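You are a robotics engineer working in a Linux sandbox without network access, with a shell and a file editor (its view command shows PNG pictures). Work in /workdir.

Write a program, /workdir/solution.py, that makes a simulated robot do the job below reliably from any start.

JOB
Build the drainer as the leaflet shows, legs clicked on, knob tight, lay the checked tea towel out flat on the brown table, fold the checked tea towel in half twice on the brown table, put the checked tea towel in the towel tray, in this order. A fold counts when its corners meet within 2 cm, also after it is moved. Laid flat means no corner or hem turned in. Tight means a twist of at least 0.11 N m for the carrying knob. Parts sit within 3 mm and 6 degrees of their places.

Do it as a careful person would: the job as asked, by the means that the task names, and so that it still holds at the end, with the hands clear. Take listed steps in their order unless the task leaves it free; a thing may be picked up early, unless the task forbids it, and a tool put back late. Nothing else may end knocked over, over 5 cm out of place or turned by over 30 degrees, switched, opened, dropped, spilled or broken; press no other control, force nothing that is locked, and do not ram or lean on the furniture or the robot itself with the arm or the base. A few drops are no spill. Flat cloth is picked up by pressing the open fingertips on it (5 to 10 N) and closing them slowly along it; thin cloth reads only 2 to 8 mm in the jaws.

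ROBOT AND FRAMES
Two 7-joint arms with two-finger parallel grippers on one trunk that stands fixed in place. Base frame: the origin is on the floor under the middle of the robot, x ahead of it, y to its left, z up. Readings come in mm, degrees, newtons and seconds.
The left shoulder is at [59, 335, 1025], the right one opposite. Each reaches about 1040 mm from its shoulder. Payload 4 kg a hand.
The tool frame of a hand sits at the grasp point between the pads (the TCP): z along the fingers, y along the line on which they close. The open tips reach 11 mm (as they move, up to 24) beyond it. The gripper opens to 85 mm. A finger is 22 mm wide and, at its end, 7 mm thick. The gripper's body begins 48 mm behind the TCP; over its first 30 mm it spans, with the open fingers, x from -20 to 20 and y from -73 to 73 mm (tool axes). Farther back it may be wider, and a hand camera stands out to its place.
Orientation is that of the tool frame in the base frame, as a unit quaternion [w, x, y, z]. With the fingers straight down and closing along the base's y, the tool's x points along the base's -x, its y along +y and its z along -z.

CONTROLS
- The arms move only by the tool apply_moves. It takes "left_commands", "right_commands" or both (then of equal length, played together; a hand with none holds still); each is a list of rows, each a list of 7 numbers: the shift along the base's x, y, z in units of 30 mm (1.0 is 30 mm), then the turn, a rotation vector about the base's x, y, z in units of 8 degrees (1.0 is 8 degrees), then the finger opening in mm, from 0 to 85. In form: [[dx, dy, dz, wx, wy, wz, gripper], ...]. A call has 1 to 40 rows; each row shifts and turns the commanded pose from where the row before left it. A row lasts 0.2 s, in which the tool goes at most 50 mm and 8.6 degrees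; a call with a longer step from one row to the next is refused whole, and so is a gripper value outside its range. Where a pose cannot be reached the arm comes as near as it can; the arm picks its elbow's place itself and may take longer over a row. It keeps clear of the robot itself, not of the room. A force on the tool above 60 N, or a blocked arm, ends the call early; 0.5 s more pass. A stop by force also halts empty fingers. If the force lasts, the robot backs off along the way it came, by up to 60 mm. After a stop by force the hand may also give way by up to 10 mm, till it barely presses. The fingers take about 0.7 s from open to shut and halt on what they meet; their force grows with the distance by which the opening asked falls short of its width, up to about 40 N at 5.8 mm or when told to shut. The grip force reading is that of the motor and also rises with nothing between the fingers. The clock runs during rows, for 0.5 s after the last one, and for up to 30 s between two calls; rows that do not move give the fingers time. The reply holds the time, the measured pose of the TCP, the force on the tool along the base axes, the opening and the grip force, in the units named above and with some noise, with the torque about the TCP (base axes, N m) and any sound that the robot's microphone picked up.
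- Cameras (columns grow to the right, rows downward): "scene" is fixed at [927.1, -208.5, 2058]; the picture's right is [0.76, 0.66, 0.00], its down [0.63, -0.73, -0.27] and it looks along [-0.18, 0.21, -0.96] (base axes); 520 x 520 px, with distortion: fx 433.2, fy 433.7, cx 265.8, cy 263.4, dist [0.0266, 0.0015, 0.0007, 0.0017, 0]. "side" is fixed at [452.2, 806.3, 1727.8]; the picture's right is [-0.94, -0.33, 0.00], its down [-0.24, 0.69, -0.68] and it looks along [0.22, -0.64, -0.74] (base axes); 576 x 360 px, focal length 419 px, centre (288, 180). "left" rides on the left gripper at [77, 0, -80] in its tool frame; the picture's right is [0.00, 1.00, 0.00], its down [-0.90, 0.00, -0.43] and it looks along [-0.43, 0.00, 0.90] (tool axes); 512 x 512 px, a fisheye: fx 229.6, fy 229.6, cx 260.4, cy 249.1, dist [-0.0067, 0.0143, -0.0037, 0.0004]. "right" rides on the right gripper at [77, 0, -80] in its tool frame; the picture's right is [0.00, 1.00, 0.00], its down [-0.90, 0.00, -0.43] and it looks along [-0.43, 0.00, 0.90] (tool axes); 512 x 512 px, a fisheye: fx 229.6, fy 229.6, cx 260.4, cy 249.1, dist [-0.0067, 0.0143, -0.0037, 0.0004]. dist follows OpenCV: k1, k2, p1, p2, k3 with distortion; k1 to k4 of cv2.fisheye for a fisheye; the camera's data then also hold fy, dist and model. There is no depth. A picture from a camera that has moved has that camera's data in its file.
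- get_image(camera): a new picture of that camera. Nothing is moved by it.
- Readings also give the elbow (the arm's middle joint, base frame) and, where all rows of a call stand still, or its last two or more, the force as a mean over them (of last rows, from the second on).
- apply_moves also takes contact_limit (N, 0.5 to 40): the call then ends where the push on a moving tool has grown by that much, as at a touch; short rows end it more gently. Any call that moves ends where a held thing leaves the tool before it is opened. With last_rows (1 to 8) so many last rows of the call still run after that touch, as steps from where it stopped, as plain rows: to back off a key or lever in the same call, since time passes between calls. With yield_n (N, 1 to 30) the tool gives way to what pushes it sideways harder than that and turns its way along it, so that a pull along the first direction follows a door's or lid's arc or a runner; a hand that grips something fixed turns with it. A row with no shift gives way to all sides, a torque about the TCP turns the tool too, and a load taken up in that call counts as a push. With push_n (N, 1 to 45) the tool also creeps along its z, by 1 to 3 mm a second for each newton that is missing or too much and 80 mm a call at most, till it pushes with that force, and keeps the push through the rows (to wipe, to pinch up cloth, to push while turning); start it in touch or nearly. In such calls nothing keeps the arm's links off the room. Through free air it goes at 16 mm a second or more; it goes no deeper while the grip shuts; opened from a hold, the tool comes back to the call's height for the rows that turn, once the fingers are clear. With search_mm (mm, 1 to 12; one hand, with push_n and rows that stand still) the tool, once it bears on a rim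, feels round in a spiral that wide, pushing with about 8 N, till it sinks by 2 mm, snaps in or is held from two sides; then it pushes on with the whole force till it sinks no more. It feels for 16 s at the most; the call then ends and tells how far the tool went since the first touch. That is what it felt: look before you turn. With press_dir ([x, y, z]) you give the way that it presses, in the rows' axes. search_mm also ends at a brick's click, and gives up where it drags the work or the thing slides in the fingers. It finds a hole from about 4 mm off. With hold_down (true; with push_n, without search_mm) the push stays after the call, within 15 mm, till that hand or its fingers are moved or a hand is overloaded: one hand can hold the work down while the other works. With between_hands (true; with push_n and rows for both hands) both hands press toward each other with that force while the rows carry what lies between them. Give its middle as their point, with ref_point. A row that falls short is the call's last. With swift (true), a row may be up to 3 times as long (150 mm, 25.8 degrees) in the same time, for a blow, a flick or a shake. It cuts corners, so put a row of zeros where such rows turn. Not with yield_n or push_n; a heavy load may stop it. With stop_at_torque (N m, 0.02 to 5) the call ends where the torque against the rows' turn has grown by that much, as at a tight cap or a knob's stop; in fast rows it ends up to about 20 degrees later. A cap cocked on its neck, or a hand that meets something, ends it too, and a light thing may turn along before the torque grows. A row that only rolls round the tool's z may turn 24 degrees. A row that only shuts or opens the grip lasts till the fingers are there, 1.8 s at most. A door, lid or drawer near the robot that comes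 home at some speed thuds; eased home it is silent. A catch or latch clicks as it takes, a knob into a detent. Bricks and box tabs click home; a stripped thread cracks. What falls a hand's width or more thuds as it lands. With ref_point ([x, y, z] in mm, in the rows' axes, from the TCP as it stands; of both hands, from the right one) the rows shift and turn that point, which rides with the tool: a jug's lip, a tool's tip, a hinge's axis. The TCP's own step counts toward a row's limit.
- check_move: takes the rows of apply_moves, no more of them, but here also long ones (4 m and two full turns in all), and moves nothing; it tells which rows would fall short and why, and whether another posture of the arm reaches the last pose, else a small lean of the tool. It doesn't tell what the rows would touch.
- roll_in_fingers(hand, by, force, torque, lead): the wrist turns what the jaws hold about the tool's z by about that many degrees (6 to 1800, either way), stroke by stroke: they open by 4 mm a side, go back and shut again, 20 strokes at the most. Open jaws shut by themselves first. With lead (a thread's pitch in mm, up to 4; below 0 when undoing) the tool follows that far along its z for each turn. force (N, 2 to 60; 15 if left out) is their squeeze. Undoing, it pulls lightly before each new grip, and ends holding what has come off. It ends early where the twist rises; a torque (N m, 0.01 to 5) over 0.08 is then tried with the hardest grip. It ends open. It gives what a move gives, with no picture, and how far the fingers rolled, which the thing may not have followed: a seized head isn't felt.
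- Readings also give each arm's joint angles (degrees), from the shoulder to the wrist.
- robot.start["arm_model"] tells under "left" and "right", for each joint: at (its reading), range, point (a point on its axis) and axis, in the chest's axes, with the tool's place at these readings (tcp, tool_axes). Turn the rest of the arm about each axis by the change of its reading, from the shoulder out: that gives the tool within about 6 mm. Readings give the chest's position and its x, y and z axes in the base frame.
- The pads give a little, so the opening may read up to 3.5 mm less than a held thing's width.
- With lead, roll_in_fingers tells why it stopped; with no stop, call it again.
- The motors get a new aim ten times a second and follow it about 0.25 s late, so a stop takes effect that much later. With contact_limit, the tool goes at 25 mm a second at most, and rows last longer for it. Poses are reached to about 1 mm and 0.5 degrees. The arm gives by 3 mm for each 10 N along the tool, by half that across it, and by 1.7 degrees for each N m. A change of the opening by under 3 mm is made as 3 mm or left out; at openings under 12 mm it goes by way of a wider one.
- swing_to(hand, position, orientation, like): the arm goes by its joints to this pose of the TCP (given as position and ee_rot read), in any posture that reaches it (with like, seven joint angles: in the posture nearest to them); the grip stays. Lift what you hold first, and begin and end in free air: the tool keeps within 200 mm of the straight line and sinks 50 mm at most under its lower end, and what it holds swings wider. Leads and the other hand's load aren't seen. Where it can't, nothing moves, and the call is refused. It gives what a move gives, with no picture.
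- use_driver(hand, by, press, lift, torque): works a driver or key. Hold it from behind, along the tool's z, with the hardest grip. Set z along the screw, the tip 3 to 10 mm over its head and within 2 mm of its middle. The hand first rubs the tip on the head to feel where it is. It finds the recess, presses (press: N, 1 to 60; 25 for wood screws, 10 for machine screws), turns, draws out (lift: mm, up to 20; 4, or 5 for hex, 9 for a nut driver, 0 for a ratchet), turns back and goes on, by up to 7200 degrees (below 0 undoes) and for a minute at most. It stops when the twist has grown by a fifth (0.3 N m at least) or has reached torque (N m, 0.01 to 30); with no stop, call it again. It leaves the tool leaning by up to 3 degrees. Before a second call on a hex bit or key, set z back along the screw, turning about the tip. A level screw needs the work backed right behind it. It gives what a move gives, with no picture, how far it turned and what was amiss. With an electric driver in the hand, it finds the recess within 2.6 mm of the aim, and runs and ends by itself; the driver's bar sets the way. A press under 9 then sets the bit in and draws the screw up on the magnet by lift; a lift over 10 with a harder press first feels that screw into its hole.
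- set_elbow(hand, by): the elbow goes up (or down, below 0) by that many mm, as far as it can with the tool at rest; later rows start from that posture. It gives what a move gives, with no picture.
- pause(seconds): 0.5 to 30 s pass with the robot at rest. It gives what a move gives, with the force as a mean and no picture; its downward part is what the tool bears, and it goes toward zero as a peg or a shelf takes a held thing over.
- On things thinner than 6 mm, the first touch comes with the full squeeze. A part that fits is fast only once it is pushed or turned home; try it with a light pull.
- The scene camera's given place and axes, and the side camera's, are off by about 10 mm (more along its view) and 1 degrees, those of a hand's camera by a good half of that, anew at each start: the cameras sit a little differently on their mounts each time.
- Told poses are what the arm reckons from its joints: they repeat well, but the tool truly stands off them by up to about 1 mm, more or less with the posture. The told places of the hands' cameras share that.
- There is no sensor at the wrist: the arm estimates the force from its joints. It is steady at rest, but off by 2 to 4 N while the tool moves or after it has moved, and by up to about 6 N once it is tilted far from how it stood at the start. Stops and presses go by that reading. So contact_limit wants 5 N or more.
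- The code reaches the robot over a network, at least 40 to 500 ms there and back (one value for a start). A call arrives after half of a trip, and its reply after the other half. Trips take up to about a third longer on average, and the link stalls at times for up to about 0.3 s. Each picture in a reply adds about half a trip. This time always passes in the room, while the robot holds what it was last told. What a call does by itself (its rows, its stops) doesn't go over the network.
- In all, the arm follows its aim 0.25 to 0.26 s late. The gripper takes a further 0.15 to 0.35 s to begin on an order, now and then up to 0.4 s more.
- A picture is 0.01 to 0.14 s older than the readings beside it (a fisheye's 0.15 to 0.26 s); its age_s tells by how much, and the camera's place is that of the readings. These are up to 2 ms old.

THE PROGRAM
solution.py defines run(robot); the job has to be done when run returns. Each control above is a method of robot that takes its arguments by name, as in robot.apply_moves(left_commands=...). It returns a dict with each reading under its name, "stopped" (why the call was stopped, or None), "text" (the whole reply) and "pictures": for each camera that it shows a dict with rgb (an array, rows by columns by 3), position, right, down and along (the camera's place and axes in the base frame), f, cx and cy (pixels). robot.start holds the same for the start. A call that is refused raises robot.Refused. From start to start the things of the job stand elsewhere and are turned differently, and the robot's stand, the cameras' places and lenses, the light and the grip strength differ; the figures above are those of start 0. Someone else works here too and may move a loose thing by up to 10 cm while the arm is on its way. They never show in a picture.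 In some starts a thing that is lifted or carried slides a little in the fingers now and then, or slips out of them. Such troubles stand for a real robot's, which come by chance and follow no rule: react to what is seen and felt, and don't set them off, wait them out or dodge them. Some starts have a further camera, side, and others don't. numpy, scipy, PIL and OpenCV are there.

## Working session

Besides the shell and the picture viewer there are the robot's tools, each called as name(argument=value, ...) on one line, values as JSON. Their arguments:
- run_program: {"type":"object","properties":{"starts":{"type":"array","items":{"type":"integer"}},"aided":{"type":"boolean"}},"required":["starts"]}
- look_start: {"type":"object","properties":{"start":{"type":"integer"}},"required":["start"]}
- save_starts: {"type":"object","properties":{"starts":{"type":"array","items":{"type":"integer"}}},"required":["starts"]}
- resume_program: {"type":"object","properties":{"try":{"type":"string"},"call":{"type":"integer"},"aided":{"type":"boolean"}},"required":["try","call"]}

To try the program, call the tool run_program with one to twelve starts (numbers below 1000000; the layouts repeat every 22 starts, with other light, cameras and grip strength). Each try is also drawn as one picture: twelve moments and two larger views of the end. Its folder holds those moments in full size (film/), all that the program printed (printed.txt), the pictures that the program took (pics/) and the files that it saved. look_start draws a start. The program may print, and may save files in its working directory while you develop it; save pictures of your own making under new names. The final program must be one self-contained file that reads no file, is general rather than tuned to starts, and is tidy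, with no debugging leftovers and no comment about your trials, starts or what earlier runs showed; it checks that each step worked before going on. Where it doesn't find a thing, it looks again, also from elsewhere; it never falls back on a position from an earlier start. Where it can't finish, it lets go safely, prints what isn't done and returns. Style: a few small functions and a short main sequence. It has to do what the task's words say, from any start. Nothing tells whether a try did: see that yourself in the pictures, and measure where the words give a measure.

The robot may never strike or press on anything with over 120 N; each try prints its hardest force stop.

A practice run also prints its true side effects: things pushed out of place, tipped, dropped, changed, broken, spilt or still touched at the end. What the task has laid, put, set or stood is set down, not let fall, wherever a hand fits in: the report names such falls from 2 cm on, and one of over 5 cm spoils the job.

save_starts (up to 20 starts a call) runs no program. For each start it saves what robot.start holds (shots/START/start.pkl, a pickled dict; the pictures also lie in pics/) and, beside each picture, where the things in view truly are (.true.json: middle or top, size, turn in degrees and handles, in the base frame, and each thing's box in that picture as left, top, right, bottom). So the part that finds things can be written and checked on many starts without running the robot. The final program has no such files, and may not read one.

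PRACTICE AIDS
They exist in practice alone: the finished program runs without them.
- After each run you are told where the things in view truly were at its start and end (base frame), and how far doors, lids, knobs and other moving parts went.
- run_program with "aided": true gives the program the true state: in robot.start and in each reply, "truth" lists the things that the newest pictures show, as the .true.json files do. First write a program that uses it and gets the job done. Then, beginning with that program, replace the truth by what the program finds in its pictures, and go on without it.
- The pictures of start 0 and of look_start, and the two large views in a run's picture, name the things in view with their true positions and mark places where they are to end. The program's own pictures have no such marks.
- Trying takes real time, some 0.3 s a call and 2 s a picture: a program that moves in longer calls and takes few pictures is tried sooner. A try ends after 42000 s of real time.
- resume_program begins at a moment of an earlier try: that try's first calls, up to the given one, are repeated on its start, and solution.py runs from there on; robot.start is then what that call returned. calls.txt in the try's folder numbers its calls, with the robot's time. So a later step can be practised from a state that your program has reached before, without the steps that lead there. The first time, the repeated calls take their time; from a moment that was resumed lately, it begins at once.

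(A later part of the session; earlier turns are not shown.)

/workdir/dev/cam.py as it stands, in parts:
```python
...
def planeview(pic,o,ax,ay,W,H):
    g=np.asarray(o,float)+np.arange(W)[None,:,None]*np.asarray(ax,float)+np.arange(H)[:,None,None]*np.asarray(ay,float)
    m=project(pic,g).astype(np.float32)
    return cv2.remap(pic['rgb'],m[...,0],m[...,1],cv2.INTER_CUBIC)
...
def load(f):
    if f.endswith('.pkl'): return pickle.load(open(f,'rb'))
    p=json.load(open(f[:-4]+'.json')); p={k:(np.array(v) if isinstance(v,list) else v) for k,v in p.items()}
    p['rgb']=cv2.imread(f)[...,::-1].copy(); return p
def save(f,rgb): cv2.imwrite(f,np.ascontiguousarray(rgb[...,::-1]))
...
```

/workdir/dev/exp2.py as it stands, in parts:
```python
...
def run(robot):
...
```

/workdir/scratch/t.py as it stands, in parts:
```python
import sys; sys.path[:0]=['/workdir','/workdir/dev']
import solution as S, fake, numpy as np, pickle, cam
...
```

run_program(starts=[0,1,2,3,5,6,13,14,15,16,19], aided=true)

```text
start 0: the program ran to its end; ended at 187 s after 76 calls; force stops 0; side effects: cd leg on the floor; cd cup on the floor; cd leg on the floor; cd cup on the floor; cd leg on the floor; cd cup on the floor; picture: runs/010_start0/film.png
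truly, at the start (base frame, mm): drainer base middle [610.0, 358.0, 754.0], turned -99.0 degrees; hole plate middle [809.0, 374.0, 755.0], turned -88.0 degrees; cutlery cup middle [725.0, 188.0, 789.0], turned -90.0 degrees; cutlery cup middle [617.0, 175.0, 789.0], turned -103.0 degrees; cutlery cup middle [708.0, 84.0, 789.0], turned -92.0 degrees; cutlery cup middle [652.0, -84.0, 789.0], turned -70.0 degrees; marker ring middle [548.0, -72.0, 744.0], turned -97.0 degrees; drainer leg middle [673.0, 219.0, 773.0], turned -83.0 degrees; drainer leg middle [605.0, 56.0, 773.0], turned -85.0 degrees; drainer leg middle [572.0, 240.0, 773.0], turned -87.0 degrees; drainer leg middle [644.0, 44.0, 773.0], turned -126.0 degrees; carrying knob middle [608.0, -14.0, 773.0], turned -75.0 degrees; checked tea towel middle [820.0, -42.0, 759.0], its own corners [[788.0, -34.0, 741.0], [814.0, -189.0, 741.0], [760.0, 1.0, 767.0], [782.0, 147.0, 746.0]], 17% lying open; brown table top [810.0, -10.0, 740.0], turned -90.0 degrees; towel tray top [695.0, -420.0, 744.0], turned -90.0 degrees
truly, at the end (base frame, mm): drainer base middle [610.0, 358.0, 754.0], turned -99.0 degrees; hole plate middle [809.0, 374.0, 755.0], turned -88.0 degrees; cutlery cup middle [345.0, 301.0, 26.0], turned 54.0 degrees; cutlery cup middle [329.0, 169.0, 26.0], turned 82.0 degrees; cutlery cup middle [542.0, 291.0, 26.0], turned 143.0 degrees; cutlery cup middle [286.0, -223.0, 26.0], turned -26.0 degrees; drainer leg middle [293.0, 440.0, 8.0], turned -10.0 degrees; drainer leg middle [274.0, 111.0, 8.0], turned -72.0 degrees; drainer leg middle [395.0, 461.0, 8.0], turned -157.0 degrees; drainer leg middle [458.0, 227.0, 8.0], turned -15.0 degrees; carrying knob middle [489.0, -50.0,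 13.0], turned -49.0 degrees; checked tea towel middle [713.0, -51.0, 743.0], its own corners [[874.0, 207.0, 741.0], [841.0, -250.0, 741.0], [553.0, -261.0, 741.0], [507.0, 181.0, 743.0]], 88% lying open; brown table top [810.0, -10.0, 740.0], turned -90.0 degrees; towel tray top [695.0, -420.0, 744.0], turned -90.0 degrees; towel tray middle [695.0, -420.0, 755.0], turned -90.0 degrees

start 1: the program ran to its end; ended at 188 s after 80 calls; force stops 0; side effects: cd leg on the floor; cd cup on the floor; cd leg on the floor; cd cup on the floor; cd leg on the floor; cd cup on the floor; picture: runs/010_start1/film.png
truly, at the start (base frame, mm): drainer base middle [622.0, 393.0, 754.0], turned -91.0 degrees; hole plate middle [807.0, 372.0, 755.0], turned -90.0 degrees; cutlery cup middle [752.0, 180.0, 789.0], turned -85.0 degrees; cutlery cup middle [640.0, 173.0, 789.0], turned -123.0 degrees; cutlery cup middle [665.0, 57.0, 789.0], turned -62.0 degrees; cutlery cup middle [656.0, -100.0, 789.0], turned -93.0 degrees; marker ring middle [584.0, -109.0, 744.0], turned -90.0 degrees; drainer leg middle [557.0, 236.0, 773.0], turned -95.0 degrees; drainer leg middle [523.0, 221.0, 773.0], turned -88.0 degrees; drainer leg middle [634.0, 268.0, 773.0], turned -105.0 degrees; drainer leg middle [660.0, -17.0, 773.0], turned -55.0 degrees; carrying knob middle [597.0, 55.0, 773.0], turned -92.0 degrees; checked tea towel middle [820.0, -42.0, 759.0], its own corners [[788.0, -34.0, 741.0], [814.0, -189.0, 741.0], [760.0, 1.0, 767.0], [782.0, 147.0, 746.0]], 17% lying open; brown table top [810.0, -10.0, 740.0], turned -90.0 degrees; towel tray top [695.0, -420.0, 744.0], turned -90.0 degrees
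truly, at the end (base frame, mm): drainer base middle [622.0, 393.0, 754.0], turned -91.0 degrees; hole plate middle [807.0, 372.0, 755.0], turned -90.0 degrees; cutlery cup middle [298.0, 595.0, 26.0], turned 166.0 degrees; cutlery cup middle [464.0, 184.0, 26.0], turned -100.0 degrees; cutlery cup middle [-68.0, 288.0, 26.0], turned 42.0 degrees; cutlery cup middle [295.0, -363.0, 26.0], turned -105.0 degrees; marker ring middle [408.0, -85.0, 4.0], turned -107.0 degrees; drainer leg middle [-17.0, 231.0, 8.0], turned -178.0 degrees; drainer leg middle [511.0, 221.0, 8.0], turned 96.0 degrees; drainer leg middle [431.0, 299.0, 8.0], turned -100.0 degrees; drainer leg middle [-43.0, 167.0, 8.0], turned 14.0 degrees; carrying knob middle [434.0, -144.0, 13.0], turned -5.0 degrees; checked tea towel middle [688.0, -42.0, 742.0], its own corners [[854.0, 222.0, 741.0], [833.0, -219.0, 744.0], [527.0, -301.0, 741.0], [482.0, 196.0, 745.0]], 96% lying open; brown table top [810.0, -10.0, 740.0], turned -90.0 degrees; towel tray top [695.0, -421.0, 744.0], turned -90.0 degrees; towel tray middle [695.0, -421.0, 755.0], turned -90.0 degrees

start 2: the program ran to its end; ended at 247 s after 104 calls; force stops 0; side effects: cd cup on the floor; cd leg on the floor; cd cup on the floor; cd leg on the floor; cd cup on the floor; cd leg on the floor; picture: runs/010_start2/film.png
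truly, at the start (base frame, mm): drainer base middle [617.0, 394.0, 754.0], turned -93.0 degrees; hole plate middle [809.0, 345.0, 755.0], turned -97.0 degrees; cutlery cup middle [647.0, 204.0, 789.0], turned -64.0 degrees; cutlery cup middle [723.0, 116.0, 789.0], turned -85.0 degrees; cutlery cup middle [641.0, 85.0, 789.0], turned -87.0 degrees; cutlery cup middle [682.0, -132.0, 789.0], turned -86.0 degrees; marker ring middle [535.0, 45.0, 744.0], turned -74.0 degrees; drainer leg middle [534.0, 238.0, 773.0], turned -78.0 degrees; drainer leg middle [579.0, 164.0, 773.0], turned -55.0 degrees; drainer leg middle [536.0, 123.0, 773.0], turned -66.0 degrees; drainer leg middle [609.0, -37.0, 773.0], turned -59.0 degrees; carrying knob middle [651.0, 14.0, 773.0], turned -84.0 degrees; checked tea towel middle [820.0, -42.0, 759.0], its own corners [[788.0, -34.0, 741.0], [814.0, -189.0, 741.0], [760.0, 1.0, 767.0], [782.0, 147.0, 746.0]], 17% lying open; brown table top [810.0, -10.0, 740.0], turned -90.0 degrees; towel tray top [695.0, -420.0, 744.0], turned -90.0 degrees; towel tray middle [695.0, -420.0, 755.0], turned -90.0 degrees
truly, at the end (base frame, mm): drainer base middle [617.0, 394.0, 754.0], turned -93.0 degrees; hole plate middle [809.0, 345.0, 755.0], turned -97.0 degrees; cutlery cup middle [442.0, -279.0, 49.0], turned 70.0 degrees; cutlery cup middle [-669.0, 148.0, 26.0], turned 6.0 degrees; cutlery cup middle [-327.0, -391.0, 26.0], turned -71.0 degrees; marker ring middle [522.0, 14.0, 744.0], turned -47.0 degrees; drainer leg middle [512.0, 241.0, 748.0], turned 91.0 degrees; drainer leg middle [444.0, 128.0, 8.0], turned 0.0 degrees; drainer leg middle [414.0, -158.0, 8.0], turned -20.0 degrees; carrying knob middle [199.0, 303.0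, 13.0], turned 25.0 degrees; checked tea towel middle [686.0, -419.0, 762.0], its own corners [[807.0, -393.0, 746.0], [841.0, -404.0, 748.0], [841.0, -414.0, 745.0], [768.0, -370.0, 758.0]], 19% lying open; brown table top [810.0, -10.0, 740.0], turned -90.0 degrees; towel tray top [695.0, -420.0, 744.0], turned -90.0 degrees; towel tray middle [695.0, -420.0, 755.0], turned -90.0 degrees; long divider middle [695.0, -706.0, 756.0], turned 0.0 degrees; short divider middle [695.0, -742.0, 756.0], turned 0.0 degrees

start 3: the program ran to its end; ended at 189 s after 82 calls; force stops 0; side effects: cd leg on the floor; cd cup on the floor; cd leg on the floor; cd leg on the floor; cd cup on the floor; cd leg on the floor; picture: runs/010_start3/film.png
truly, at the start (base frame, mm): drainer base middle [618.0, 369.0, 754.0], turned -92.0 degrees; hole plate middle [809.0, 372.0, 755.0], turned -88.0 degrees; cutlery cup middle [679.0, 214.0, 789.0], turned -74.0 degrees; cutlery cup middle [707.0, 41.0, 789.0], turned -75.0 degrees; cutlery cup middle [699.0, -43.0, 789.0], turned -92.0 degrees; cutlery cup middle [705.0, -135.0, 789.0], turned -71.0 degrees; marker ring middle [557.0, -126.0, 744.0], turned -111.0 degrees; drainer leg middle [543.0, 226.0, 773.0], turned -117.0 degrees; drainer leg middle [592.0, 142.0, 773.0], turned -73.0 degrees; drainer leg middle [561.0, 179.0, 773.0], turned -89.0 degrees; drainer leg middle [678.0, 121.0, 773.0], turned -54.0 degrees; carrying knob middle [559.0, 5.0, 773.0], turned -57.0 degrees; checked tea towel middle [820.0, -42.0, 759.0], its own corners [[788.0, -34.0, 741.0], [814.0, -189.0, 741.0], [760.0, 1.0, 767.0], [782.0, 147.0, 746.0]], 17% lying open; brown table top [810.0, -10.0, 740.0],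 turned -90.0 degrees; towel tray top [695.0, -420.0, 744.0], turned -90.0 degrees; towel tray middle [695.0, -420.0, 755.0], turned -90.0 degrees
truly, at the end (base frame, mm): drainer base middle [618.0, 369.0, 754.0], turned -92.0 degrees; hole plate middle [809.0, 372.0, 755.0], turned -88.0 degrees; cutlery cup middle [453.0, 556.0, 26.0], turned -3.0 degrees; cutlery cup middle [190.0, 23.0, 95.0], turned -96.0 degrees; cutlery cup middle [-69.0, -363.0, 49.0], turned -38.0 degrees; cutlery cup middle [636.0, 478.0, 26.0], turned 64.0 degrees; marker ring middle [472.0, -289.0, 4.0], turned -94.0 degrees; drainer leg middle [446.0, 295.0, 8.0], turned 3.0 degrees; drainer leg middle [245.0, 284.0, 8.0], turned -126.0 degrees; drainer leg middle [429.0, 181.0, 8.0], turned -84.0 degrees; drainer leg middle [454.0, 80.0, 8.0], turned -158.0 degrees; carrying knob middle [469.0, -385.0, 13.0], turned 1.0 degrees; checked tea towel middle [687.0, -49.0, 742.0], its own corners [[879.0, 191.0, 741.0], [809.0, -247.0, 745.0], [505.0, -302.0, 741.0], [508.0, 209.0, 741.0]], 92% lying open; brown table top [810.0, -10.0, 740.0], turned -90.0 degrees; towel tray top [695.0, -420.0, 744.0], turned -90.0 degrees; towel tray middle [695.0, -420.0, 755.0], turned -90.0 degrees

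start 5: the program ran to its end; ended at 234 s after 100 calls; force stops 0; side effects: cd leg on the floor; cd cup on the floor; cd leg on the floor; cd cup on the floor; cd leg on the floor; cd cup on the floor; picture: runs/010_start5/film.png
truly, at the start (base frame, mm): drainer base middle [610.0, 387.0, 754.0], turned -101.0 degrees; hole plate middle [807.0, 385.0, 755.0], turned -93.0 degrees; cutlery cup middle [712.0, 79.0, 789.0], turned -99.0 degrees; cutlery cup middle [621.0, 170.0, 789.0], turned -109.0 degrees; cutlery cup middle [616.0, 25.0, 789.0], turned -99.0 degrees; cutlery cup middle [714.0, -106.0, 789.0], turned -122.0 degrees; marker ring middle [601.0, -87.0, 744.0], turned -73.0 degrees; drainer leg middle [677.0, 246.0, 773.0], turned -55.0 degrees; drainer leg middle [545.0, 202.0, 773.0], turned -123.0 degrees; drainer leg middle [544.0, 149.0, 773.0], turned -107.0 degrees; drainer leg middle [524.0, 70.0, 773.0], turned -101.0 degrees; carrying knob middle [541.0, 10.0, 773.0], turned -81.0 degrees; checked tea towel middle [820.0, -42.0, 759.0], its own corners [[788.0, -34.0, 741.0], [814.0, -189.0, 741.0], [760.0, 1.0, 767.0], [782.0, 147.0, 746.0]], 17% lying open; brown table top [810.0, -10.0, 740.0], turned -90.0 degrees; towel tray top [695.0, -420.0, 744.0], turned -90.0 degrees; towel tray middle [695.0, -420.0, 755.0], turned -90.0 degrees
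truly, at the end (base frame, mm): drainer base middle [610.0, 387.0, 754.0], turned -101.0 degrees; hole plate middle [807.0, 385.0, 755.0], turned -93.0 degrees; cutlery cup middle [614.0, 8.0, 26.0], turned -119.0 degrees; cutlery cup middle [627.0, 318.0, 26.0], turned -53.0 degrees; cutlery cup middle [368.0, 358.0, 26.0], turned -165.0 degrees; cutlery cup middle [917.0, -863.0, 26.0], turned -147.0 degrees; marker ring middle [461.0, -180.0, 4.0], turned 67.0 degrees; drainer leg middle [470.0, 261.0, 8.0], turned -39.0 degrees; drainer leg middle [427.0, 436.0, 8.0], turned -174.0 degrees; drainer leg middle [514.0, 365.0, 8.0], turned -45.0 degrees; drainer leg middle [350.0, -577.0, 8.0], turned 150.0 degrees; carrying knob middle [396.0, -344.0, 13.0], turned 179.0 degrees; checked tea towel middle [702.0, -33.0, 745.0], its own corners [[905.0, 150.0, 741.0], [827.0, -160.0, 752.0], [500.0, -176.0, 741.0], [540.0, 214.0, 741.0]], 75% lying open; brown table top [810.0, -10.0, 740.0], turned -90.0 degrees; towel tray top [695.0, -420.0, 744.0], turned -90.0 degrees; towel tray middle [695.0, -420.0, 755.0], turned -90.0 degrees

start 6: the program crashed; ended at 83 s after 34 calls; force stops 0; side effects: cd leg on the floor; cd cup on the floor; cd leg on the floor; cd cup on the floor; cd leg on the floor; cd cup on the floor; picture: runs/010_start6/film.png
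truly, at the start (base frame, mm): drainer base middle [621.0, 420.0, 754.0], turned -91.0 degrees; hole plate middle [811.0, 383.0, 755.0], turned -96.0 degrees; cutlery cup middle [623.0, 234.0, 789.0], turned -100.0 degrees; cutlery cup middle [720.0, 96.0, 789.0], turned -86.0 degrees; cutlery cup middle [659.0, 21.0, 789.0], turned -87.0 degrees; cutlery cup middle [656.0, -65.0, 789.0], turned -70.0 degrees; marker ring middle [648.0, -171.0, 744.0], turned -124.0 degrees; drainer leg middle [552.0, 275.0, 773.0], turned -107.0 degrees; drainer leg middle [624.0, 291.0, 773.0], turned -117.0 degrees; drainer leg middle [557.0, 232.0, 773.0], turned -80.0 degrees; drainer leg middle [616.0, 141.0, 773.0], turned -104.0 degrees; carrying knob middle [623.0, 81.0, 773.0], turned -96.0 degrees; checked tea towel middle [820.0, -42.0, 759.0], its own corners [[788.0, -34.0, 741.0], [814.0, -189.0, 741.0], [760.0, 1.0, 767.0], [782.0, 147.0, 746.0]], 17% lying open; brown table top [810.0, -10.0, 740.0], turned -90.0 degrees; towel tray top [695.0, -420.0, 744.0], turned -90.0 degrees; towel tray middle [695.0, -420.0, 755.0], turned -90.0 degrees
truly, at the end (base frame, mm): 
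Traceback (most recent call last):
  File "solution.py", line 332, in run
    if flat(C): break
       ~~~~^^^
  File "solution.py", line 309, in flat
    s = [np.linalg.norm(C[i] - C[i - 1]) for i in range(4)]; d = [np.linalg.norm(C[0] - C[2]), np.linalg.norm(C[1] - C[3])]
                        ~^^^
TypeError: 'NoneType' object is not subscriptable

start 13: the program ran to its end; ended at 239 s after 96 calls; force stops 0; side effects: cd leg on the floor; cd cup on the floor; cd leg on the floor; cd cup on the floor; cd leg on the floor; cd cup on the floor; picture: runs/010_start13/film.png
truly, at the start (base frame, mm): drainer base middle [627.0, 373.0, 754.0], turned -88.0 degrees; hole plate middle [812.0, 411.0, 755.0], turned -88.0 degrees; cutlery cup middle [665.0, 212.0, 789.0], turned -103.0 degrees; cutlery cup middle [706.0, 61.0, 789.0], turned -90.0 degrees; cutlery cup middle [641.0, 129.0, 789.0], turned -89.0 degrees; cutlery cup middle [641.0, -75.0, 789.0], turned -112.0 degrees; marker ring middle [627.0, -177.0, 744.0], turned -88.0 degrees; drainer leg middle [589.0, 203.0, 773.0], turned -67.0 degrees; drainer leg middle [535.0, 244.0, 773.0], turned -79.0 degrees; drainer leg middle [602.0, 256.0, 773.0], turned -75.0 degrees; drainer leg middle [681.0, -2.0, 773.0], turned -75.0 degrees; carrying knob middle [561.0, 27.0, 773.0], turned -101.0 degrees; checked tea towel middle [820.0, -42.0, 759.0], its own corners [[788.0, -34.0, 741.0], [814.0, -189.0, 741.0], [760.0, 1.0, 767.0], [782.0, 147.0, 746.0]], 17% lying open; brown table top [810.0, -10.0, 740.0], turned -90.0 degrees; towel tray top [695.0, -420.0, 744.0], turned -90.0 degrees; towel tray middle [695.0, -420.0, 755.0], turned -90.0 degrees
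truly, at the end (base frame, mm): drainer base middle [627.0, 373.0, 754.0], turned -88.0 degrees; hole plate middle [812.0, 411.0, 755.0], turned -88.0 degrees; cutlery cup middle [-22.0, 595.0, 26.0], turned 167.0 degrees; cutlery cup middle [228.0, 344.0, 26.0], turned 144.0 degrees; cutlery cup middle [-60.0, 306.0, 26.0], turned -110.0 degrees; marker ring middle [356.0, -10.0, 4.0], turned 156.0 degrees; drainer leg middle [461.0, 207.0, 8.0], turned -37.0 degrees; drainer leg middle [414.0, 418.0, 8.0], turned -174.0 degrees; drainer leg middle [419.0, 198.0, 8.0], turned 161.0 degrees; drainer leg middle [461.0, -180.0, 8.0], turned 66.0 degrees; carrying knob middle [477.0, -113.0, 13.0], turned 12.0 degrees; checked tea towel middle [536.0, -126.0, 733.0], its own corners [[542.0, -128.0, 741.0], [652.0, -21.0, 741.0], [669.0, -46.0, 741.0], [572.0, -56.0, 741.0]], 20% lying open; brown table top [810.0, -10.0, 740.0], turned -90.0 degrees; towel tray top [695.0, -420.0, 744.0], turned -90.0 degrees; towel tray middle [695.0, -420.0, 755.0], turned -90.0 degrees; long divider middle [695.0, -706.0, 756.0], turned 0.0 degrees

start 14: the program ran to its end; ended at 215 s after 75 calls; force stops 0; side effects: cd leg on the floor; cd cup on the floor; cd leg on the floor; cd cup on the floor; cd leg on the floor; cd cup on the floor; picture: runs/010_start14/film.png
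truly, at the start (base frame, mm): drainer base middle [608.0, 363.0, 754.0], turned -80.0 degrees; hole plate middle [816.0, 372.0, 755.0], turned -90.0 degrees; cutlery cup middle [722.0, 223.0, 789.0], turned -89.0 degrees; cutlery cup middle [707.0, 136.0, 789.0], turned -73.0 degrees; cutlery cup middle [687.0, 25.0, 789.0], turned -70.0 degrees; cutlery cup middle [683.0, -106.0, 789.0], turned -94.0 degrees; marker ring middle [617.0, -59.0, 744.0], turned -113.0 degrees; drainer leg middle [594.0, 210.0, 773.0], turned -68.0 degrees; drainer leg middle [540.0, 233.0, 773.0], turned -60.0 degrees; drainer leg middle [655.0, 239.0, 773.0], turned -88.0 degrees; drainer leg middle [579.0, 43.0, 773.0], turned -126.0 degrees; carrying knob middle [612.0, 95.0, 773.0], turned -74.0 degrees; checked tea towel middle [820.0, -42.0, 759.0], its own corners [[788.0, -34.0, 741.0], [814.0, -189.0, 741.0], [760.0, 1.0, 767.0], [782.0, 147.0, 746.0]], 17% lying open; brown table top [810.0, -10.0, 740.0], turned -90.0 degrees; towel tray top [695.0, -420.0, 744.0], turned -90.0 degrees; towel tray middle [695.0, -420.0, 755.0], turned -90.0 degrees
truly, at the end (base frame, mm): drainer base middle [608.0, 363.0, 754.0], turned -80.0 degrees; hole plate middle [816.0, 372.0, 755.0], turned -90.0 degrees; cutlery cup middle [447.0, 532.0, 49.0], turned -74.0 degrees; cutlery cup middle [812.0, 475.0, 26.0], turned -49.0 degrees; cutlery cup middle [277.0, 336.0, 26.0], turned -154.0 degrees; cutlery cup middle [1173.0, -51.0, 26.0], turned -1.0 degrees; marker ring middle [399.0, -73.0, 4.0], turned -61.0 degrees; drainer leg middle [401.0, 568.0, 8.0], turned -3.0 degrees; drainer leg middle [624.0, 150.0, 8.0], turned -112.0 degrees; drainer leg middle [823.0, 290.0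, 8.0], turned -66.0 degrees; drainer leg middle [210.0, -171.0, 8.0], turned -62.0 degrees; carrying knob middle [270.0, 199.0, 13.0], turned 137.0 degrees; checked tea towel middle [699.0, -59.0, 744.0], its own corners [[889.0, 167.0, 741.0], [784.0, -231.0, 743.0], [497.0, -200.0, 741.0], [520.0, 176.0, 741.0]], 78% lying open; brown table top [810.0, -10.0, 740.0], turned -90.0 degrees; towel tray top [695.0, -420.0, 744.0], turned -90.0 degrees; towel tray middle [695.0, -420.0, 755.0], turned -90.0 degrees

start 15: the program ran to its end; ended at 216 s after 90 calls; force stops 0; side effects: cd leg on the floor; cd cup on the floor; cd leg on the floor; cd cup on the floor; cd leg on the floor; cd cup on the floor; picture: runs/010_start15/film.png
truly, at the start (base frame, mm): drainer base middle [622.0, 400.0, 754.0], turned -83.0 degrees; hole plate middle [812.0, 355.0, 755.0], turned -89.0 degrees; cutlery cup middle [753.0, 220.0, 789.0], turned -86.0 degrees; cutlery cup middle [673.0, 115.0, 789.0], turned -123.0 degrees; cutlery cup middle [675.0, 31.0, 789.0], turned -109.0 degrees; cutlery cup middle [716.0, -141.0, 789.0], turned -71.0 degrees; marker ring middle [565.0, -116.0, 744.0], turned -69.0 degrees; drainer leg middle [662.0, 246.0, 773.0], turned -60.0 degrees; drainer leg middle [607.0, 260.0, 773.0], turned -106.0 degrees; drainer leg middle [605.0, 80.0, 773.0], turned -72.0 degrees; drainer leg middle [615.0, -20.0, 773.0], turned -66.0 degrees; carrying knob middle [634.0, -72.0, 773.0], turned -110.0 degrees; checked tea towel middle [820.0, -42.0, 759.0], its own corners [[788.0, -34.0, 741.0], [814.0, -189.0, 741.0], [760.0, 1.0, 767.0], [782.0, 147.0, 746.0]], 17% lying open; brown table top [810.0, -10.0, 740.0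], turned -90.0 degrees; towel tray top [695.0, -420.0, 744.0], turned -90.0 degrees
truly, at the end (base frame, mm): drainer base middle [622.0, 400.0, 754.0], turned -83.0 degrees; hole plate middle [812.0, 355.0, 755.0], turned -89.0 degrees; cutlery cup middle [402.0, -536.0, 26.0], turned -3.0 degrees; cutlery cup middle [131.0, 517.0, 26.0], turned 157.0 degrees; cutlery cup middle [513.0, -663.0, 26.0], turned -173.0 degrees; cutlery cup middle [294.0, -131.0, 26.0], turned -99.0 degrees; marker ring middle [532.0, 51.0, 4.0], turned 26.0 degrees; drainer leg middle [358.0, 435.0, 8.0], turned -153.0 degrees; drainer leg middle [382.0, 280.0, 8.0], turned -114.0 degrees; drainer leg middle [749.0, 639.0, 8.0], turned -88.0 degrees; drainer leg middle [705.0, -31.0, 8.0], turned -38.0 degrees; carrying knob middle [249.0, -283.0, 13.0], turned 139.0 degrees; checked tea towel middle [723.0, -40.0, 743.0], its own corners [[865.0, 204.0, 741.0], [841.0, -229.0, 742.0], [598.0, -207.0, 741.0], [552.0, 216.0, 744.0]], 80% lying open; brown table top [810.0, -10.0, 740.0], turned -90.0 degrees; towel tray top [695.0, -420.0, 744.0], turned -90.0 degrees; towel tray middle [695.0, -420.0, 755.0], turned -90.0 degrees

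start 16: the program crashed; ended at 83 s after 35 calls; force stops 0; side effects: cd leg on the floor; cd cup on the floor; cd leg on the floor; cd cup on the floor; cd leg on the floor; cd cup on the floor; picture: runs/010_start16/film.png
truly, at the start (base frame, mm): drainer base middle [618.0, 418.0, 754.0], turned -100.0 degrees; hole plate middle [812.0, 379.0, 755.0], turned -93.0 degrees; cutlery cup middle [708.0, 165.0, 789.0], turned -66.0 degrees; cutlery cup middle [624.0, 180.0, 789.0], turned -95.0 degrees; cutlery cup middle [624.0, 37.0, 789.0], turned -106.0 degrees; cutlery cup middle [652.0, -111.0, 789.0], turned -68.0 degrees; marker ring middle [553.0, -57.0, 744.0], turned -89.0 degrees; drainer leg middle [594.0, 123.0, 773.0], turned -83.0 degrees; drainer leg middle [590.0, 245.0, 773.0], turned -76.0 degrees; drainer leg middle [523.0, 144.0, 773.0], turned -80.0 degrees; drainer leg middle [532.0, 74.0, 773.0], turned -98.0 degrees; carrying knob middle [558.0, 16.0, 773.0], turned -76.0 degrees; checked tea towel middle [820.0, -42.0, 759.0], its own corners [[788.0, -34.0, 741.0], [814.0, -189.0, 741.0], [760.0, 1.0, 767.0], [782.0, 147.0, 746.0]], 17% lying open; brown table top [810.0, -10.0, 740.0], turned -90.0 degrees; towel tray top [695.0, -420.0, 744.0], turned -90.0 degrees; towel tray middle [695.0, -420.0, 755.0], turned -90.0 degrees
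truly, at the end (base frame, mm): 
Traceback (most recent call last):
  File "solution.py", line 332, in run
    if flat(C): break
       ~~~~^^^
  File "solution.py", line 309, in flat
    s = [np.linalg.norm(C[i] - C[i - 1]) for i in range(4)]; d = [np.linalg.norm(C[0] - C[2]), np.linalg.norm(C[1] - C[3])]
                        ~^^^
TypeError: 'NoneType' object is not subscriptable

start 19: the program ran to its end; ended at 164 s after 72 calls; force stops 0; side effects: cd leg on the floor; cd cup on the floor; cd leg on the floor; cd cup on the floor; cd leg on the floor; cd cup on the floor; picture: runs/010_start19/film.png
truly, at the start (base frame, mm): drainer base middle [614.0, 406.0, 754.0], turned -84.0 degrees; hole plate middle [817.0, 376.0, 755.0], turned -84.0 degrees; cutlery cup middle [711.0, 206.0, 789.0], turned -69.0 degrees; cutlery cup middle [636.0, 123.0, 789.0], turned -75.0 degrees; cutlery cup middle [713.0, 98.0, 789.0], turned -90.0 degrees; cutlery cup middle [653.0, -121.0, 789.0], turned -111.0 degrees; marker ring middle [596.0, -49.0, 744.0], turned -72.0 degrees; drainer leg middle [593.0, 234.0, 773.0], turned -121.0 degrees; drainer leg middle [530.0, 199.0, 773.0], turned -105.0 degrees; drainer leg middle [565.0, 168.0, 773.0], turned -104.0 degrees; drainer leg middle [681.0, -3.0, 773.0], turned -67.0 degrees; carrying knob middle [599.0, 10.0, 773.0], turned -84.0 degrees; checked tea towel middle [820.0, -42.0, 759.0], its own corners [[788.0, -34.0, 741.0], [814.0, -189.0, 741.0], [760.0, 1.0, 767.0], [782.0, 147.0, 746.0]], 17% lying open; brown table top [810.0, -10.0, 740.0], turned -90.0 degrees; towel tray top [695.0, -420.0, 744.0], turned -90.0 degrees; towel tray middle [695.0, -420.0, 755.0], turned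 -90.0 degrees
truly, at the end (base frame, mm): drainer base middle [614.0, 406.0, 754.0], turned -84.0 degrees; hole plate middle [817.0, 376.0, 755.0], turned -84.0 degrees; cutlery cup middle [157.0, 591.0, 26.0], turned -69.0 degrees; cutlery cup middle [266.0, 537.0, 26.0], turned -150.0 degrees; cutlery cup middle [361.0, 276.0, 26.0], turned -158.0 degrees; cutlery cup middle [55.0, 571.0, 26.0], turned -93.0 degrees; drainer leg middle [1170.0, -1297.0, 8.0], turned 132.0 degrees; drainer leg middle [333.0, 26.0, 8.0], turned -36.0 degrees; drainer leg middle [436.0, 165.0, 33.0], turned -62.0 degrees; drainer leg middle [421.0, -299.0, 8.0], turned -18.0 degrees; checked tea towel middle [672.0, -39.0, 743.0], its own corners [[862.0, 147.0, 741.0], [787.0, -187.0, 750.0], [473.0, -211.0, 740.0], [501.0, 214.0, 743.0]], 85% lying open; brown table top [810.0, -10.0, 740.0], turned -90.0 degrees; towel tray top [695.0, -420.0, 744.0], turned -90.0 degrees; towel tray middle [695.0, -420.0, 755.0], turned -90.0 degrees
```

```bash
cd /workdir; cat > scratch/ov.py <<'E'
import sys,os; sys.path.insert(0,'/workdir/dev')
from cam import *
def top(run,name,s=2.4):
    W=int(720/s); H=int(500/s)
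    if not os.path.exists(f'{run}/{name}left.pkl'): return np.zeros((H,W,3),np.uint8)
    L=load(f'{run}/{name}left.pkl'); R=load(f'{run}/{name}right.pkl')
    a=planeview(L,[950,320,741],[0,-s,0],[-s,0,0],W,H); b=planeview(R,[950,320,741],[0,-s,0],[-s,0,0],W,H)
    a[:,int(340/s):]=b[:,int(340/s):]
    cv2.putText(a,run.split('_')[-1][5:]+' '+name,(3,14),0,0.5,(255,255,0),1)
    return a
if __name__=='__main__':
    n=sys.argv[1]; ss=sys.argv[2].split(','); names=sys.argv[3].split(','); s=float(sys.argv[4]) if len(sys.argv)>4 else 2.4
    save('/workdir/v/ov.png',np.vstack([np.hstack([top(f'/workdir/runs/{n}_start{k}',m,s) for m in names]) for k in ss]))
E
python3 scratch/ov.py 010 0,1,2,3,5,6,13,14,15,16,19 o1,o2,o3,o4,f1,f2 3; for s in 0 1 2 3 13 6; do echo "== $s"; grep -E "pinch|gap|fold|carry|spread|^w |left over" runs/010_start$s/log.txt | sed 's/{.*//; s/\.0//g' | cut -c1-170; done
```

```text
== 0

left over 42.3 [('cutlery cup', [551, 144, 766]), ('marker ring', [553, -141, 744])]
left over 51.8 []
lay pinch t 68.7 w 32 f 8 [('l', [792, 104], -15, 20, 2.4), ('r', [818, -136], 15, 20, 1.6)] 
gap 413.6 [2.4, 1.6]
lay pinch t 100.8 w 32 f 8 [('l', [826, 122], -13, 20, 2.8), ('r', [728, -228], -13, 20, 1.6)] 
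gap 363.1 [2.8, 1.6]
lay pinch t 134 w 32 f 8 [('l', [514, 170], 0, 20, 4), ('r', [516, -238], 0, 20, 2.8)] 
gap 395.8 [2, 2.8]
lay pinch t 168.2 w 32 f 8 [('l', [854, 188], 0, 20, 2), ('r', [832, -212], 0, 20, 4.4)] 
gap 378.3 [2, 2.8]
== 1

left over 37 [('cutlery cup', [568, 178, 766])]
left over 42.1 []
lay pinch t 59.3 w 32 f 8 [('l', [796, 102], -15, 20, 3), ('r', [800, -142], 15, 20, 2.7)] 
gap 448.4 [3.4, 2.7]
lay pinch t 89.9 w 32 f 8 [('l', [822, 140], -16, 20, 1.9), ('r', [666, -246], -16, 20, 1.5)] 
gap 412.9 [1.9, 1.5]
lay pinch t 120.3 w 32 f 8 [('l', [514, 172], 2, 20, 2.3), ('r', [554, -266], 2, 20, 0)] stopped in row 2 (right hand): the held thing left the tool;
lay pinch t 131.6 w 40 f 8 [('l', [518, 164], 2, 20, 2.3), ('r', [560, -256], 2, 20, 1.9)] 
gap 411 [2.3, 1.9]
lay pinch t 167 w 32 f 8 [('l', [878, 212], -1, 24, 1.9), ('r', [828, -212], -1, 20, 1.5)] 
gap 415.5 [1.9, 1.5]
== 2

left over 39.9 [('marker ring', [514, 34, 744]), ('drainer leg', [517, 236, 748])]
left over 42.8 [('marker ring', [514, 33, 745]), ('drainer leg', [517, 236, 749])]
left over 46.9 [('marker ring', [512, 20, 744]), ('drainer leg', [511, 236, 864])]
lay pinch t 64.9 w 40 f 8 [('l', [804, 86], -15, 20, 3.1), ('r', [806, -120], 15, 20, 3.1)] 
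gap 305.9 [3.6, 3.1]
lay pinch t 99.8 w 40 f 8 [('l', [788, 38], -18, 20, 2.1), ('r', [674, -192], -18, 20, 1.7)] 
gap 426.9 [2.1, 1.7]
lay pinch t 139 w 40 f 8 [('l', [520, 168], 5, 20, 6.1), ('r', [582, -264], 5, 20, 6.7)] 
gap 411.2 [2.1, 2.1]
fold1 t 170.1 w 40 f 8 [('l', [683, 207], -91, 0, 2.1), ('r', [677, -233], 89, 0, 2.1)] 
fold1 err [[-29, -11, 0], [-35, -16, 0]]
fold2 t 201.3 w 85 f 8 [('r', [570, -16], -4, 0, 4.4)] 
w 4.4
fold2 spread [85, 46.1, 39.1, 53.5, 109.4, 75.5]
carry t 231.7 w 60 f 8 [('r', [502, -132], 0, 0, 8.8)] 
carry hang t 236.7 [[778, -389, 808], [818, -428, 825], [811, -424, 826], [779, -372, 864]] open 0.1 top 1085 
w 8.4
end spread [35.8, 40, 10.4, 46.8, 81.1, 86.2]
== 3

left over 35.1 []
lay pinch t 52.1 w 40 f 8 [('l', [800, 78], -15, 20, 2.9), ('r', [820, -128], 15, 20, 1.9)] 
gap 350.6 [2.9, 1.9]
lay pinch t 80.7 w 40 f 8 [('l', [760, 100], -1, 20, 1.9), ('r', [700, -228], -1, 20, 1.7)] 
gap 328.7 [1.9, 1.7]
lay pinch t 114.9 w 40 f 8 [('l', [514, 162], 0, 20, 0), ('r', [514, -252], 0, 20, 1.9)] 
lay pinch t 131.4 w 48 f 8 [('l', [518, 152], 0, 20, 6.7), ('r', [524, -242], 0, 20, 2.9)] 
gap 365.6 [1.9, 2.9]
lay pinch t 167.3 w 40 f 8 [('l', [870, 180], 0, 24, 1.9), ('r', [856, -198], 0, 20, 2.4)] 
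gap 360.7 [1.9, 2.4]
== 13

left over 35.3 []
lay pinch t 53.9 w 36 f 8 [('l', [816, 102], -15, 20, 1.9), ('r', [808, -132], 15, 20, 1.9)] 
gap 438.6 [1.9, 1.9]
lay pinch t 90 w 36 f 8 [('l', [810, 170], -10, 20, 3), ('r', [668, -258], -10, 20, 1.5)] 
gap 454.2 [1.9, 1.9]
fold1 t 122 w 40 f 8 [('l', [688, 154], -87, 0, 1.9), ('r', [707, -219], 93, 0, 1.9)] 
fold1 err [[-7, -8, 0], [-37, -37, -3]]
fold2 t 151.9 w 70 f 8 [('r', [614, 9], -2, 0, 3)] 
fold2 t 173.9 w 85 f 15 [('r', [614, 9], -2, 0, 3.3)] 
w 3.3
fold2 spread [167.2, 126.6, 41.6, 71.2, 112.1, 71.1]
carry t 208.4 w 60 f 8 [('r', [478, -120], 90, 0, 0)] 
carry t 221.3 w 70 f 15 [('r', [478, -120], 90, 0, 0)] 
carry hang t 226.6 [[542, -128, 741], [652, -21, 741], [669, -46, 741], [572, -56, 741]] open 0.2 top 771 
w 0
end spread [153.5, 151.2, 30.2, 78, 87.3, 97.5]
== 6

left over 42.5 []
lay pinch t 62.1 w 36 f 8 [('l', [824, 88], -15, 25, 1.6), ('r', [810, -146], 15, 25, 2.5)] 
gap 415.1 [1.6, 2.5]
```

View /workdir/v/ov.png

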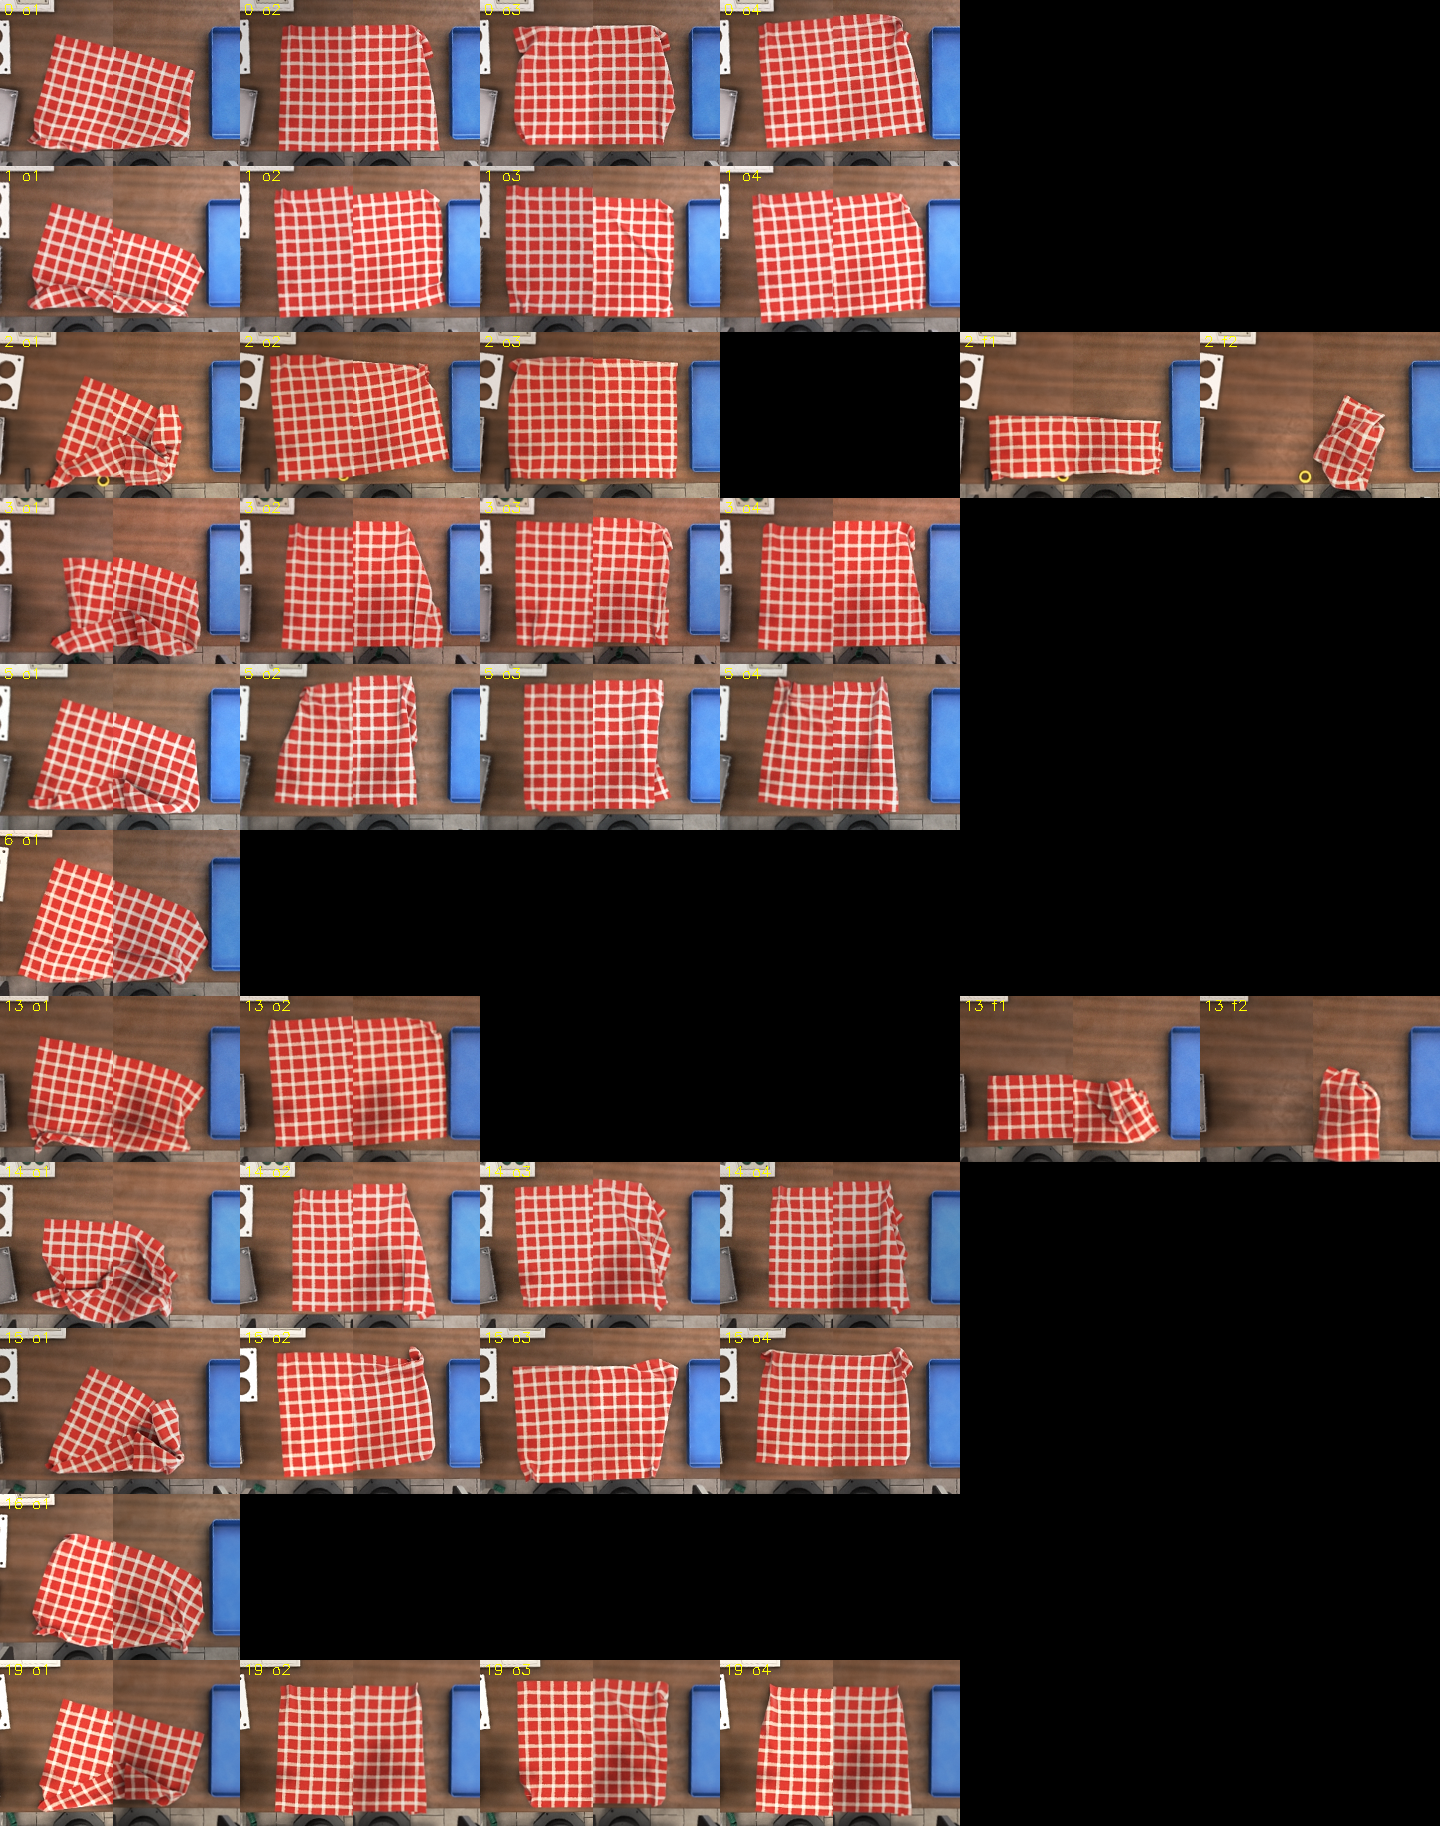

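```bash
cd /workdir; cat > scratch/z.py <<'E'
import sys; sys.path.insert(0,'/workdir/dev')
from cam import *
def crop(run,name,h,c,half=90,N=230):
    p=load(f'/workdir/runs/{run}/{name}{h}.pkl'); s=2*half/N
    a=planeview(p,[c[0]+half,c[1]+half,742],[0,-s,0],[-s,0,0],N,N); cv2.putText(a,run[9:]+name,(3,14),0,0.5,(255,255,0),1); return a
if __name__=='__main__':
    rows=[]
    for s in (0,1,15):
        rows.append(np.hstack([crop(f'010_start{s}',n,'right',c) for n,c in (('o1',(700,-230)),('o2',(830,-220)),('o3',(830,-220)),('o4',(830,-220)))]+[crop(f'010_start{s}',n,'left',(830,170)) for n in ('o2','o3')]))
    save('/workdir/v/z.png',np.vstack(rows))
E
python3 scratch/z.py; for s in 0 1 15; do grep -E "^o[0-9]" runs/010_start$s/log.txt | sed 's/{.*//; s/\.0//g'; done
```

```text
o0 t 54 [[788, -34, 741], [814, -189, 741], [760, 1, 767], [782, 147, 746]] open 0.2 top 797 
o1 t 87 [[851, 152, 741], [724, -248, 741], [619, -176, 741], [536, 238, 756]] open 0.7 top 778 
o2 t 121.2 [[872, 192, 741], [776, -256, 743], [496, -243, 741], [499, 206, 742]] open 0.9 top 760 
o3 t 153.5 [[864, 224, 741], [796, -245, 747], [548, -181, 741], [548, 206, 741]] open 0.8 top 774 
o4 t 186.8 [[874, 207, 741], [841, -250, 741], [553, -261, 741], [507, 181, 743]] open 0.9 top 768 
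o0 t 44.9 [[788, -34, 741], [814, -189, 741], [760, 1, 767], [782, 147, 746]] open 0.2 top 797 
o1 t 79.6 [[832, 165, 741], [648, -267, 741], [609, -168, 741], [546, 219, 741]] open 0.6 top 776 
o2 t 109 [[868, 213, 741], [857, -256, 741], [551, -299, 747], [496, 202, 747]] open 1 top 757 
o3 t 151.6 [[878, 240, 745], [826, -243, 744], [501, -263, 741], [508, 232, 745]] open 1 top 757 
o4 t 186.9 [[854, 222, 741], [833, -219, 744], [527, -301, 741], [482, 196, 745]] open 1 top 759 
o0 t 39.2 [[788, -34, 741], [814, -189, 741], [760, 1, 767], [782, 147, 746]] open 0.2 top 797 
o1 t 73.3 [[844, 51, 741], [744, -195, 741], [565, -87, 741], [544, 189, 743]] open 0.5 top 794 
o2 t 112.1 [[880, 212, 741], [895, -191, 754], [617, -215, 741], [505, 190, 741]] open 0.8 top 775 
o3 t 156.8 [[824, 226, 741], [822, -249, 741], [525, -144, 741], [492, 183, 749]] open 0.8 top 767 
o4 t 215.7 [[865, 204, 741], [841, -229, 742], [598, -207, 741], [552, 216, 744]] open 0.8 top 776 
```

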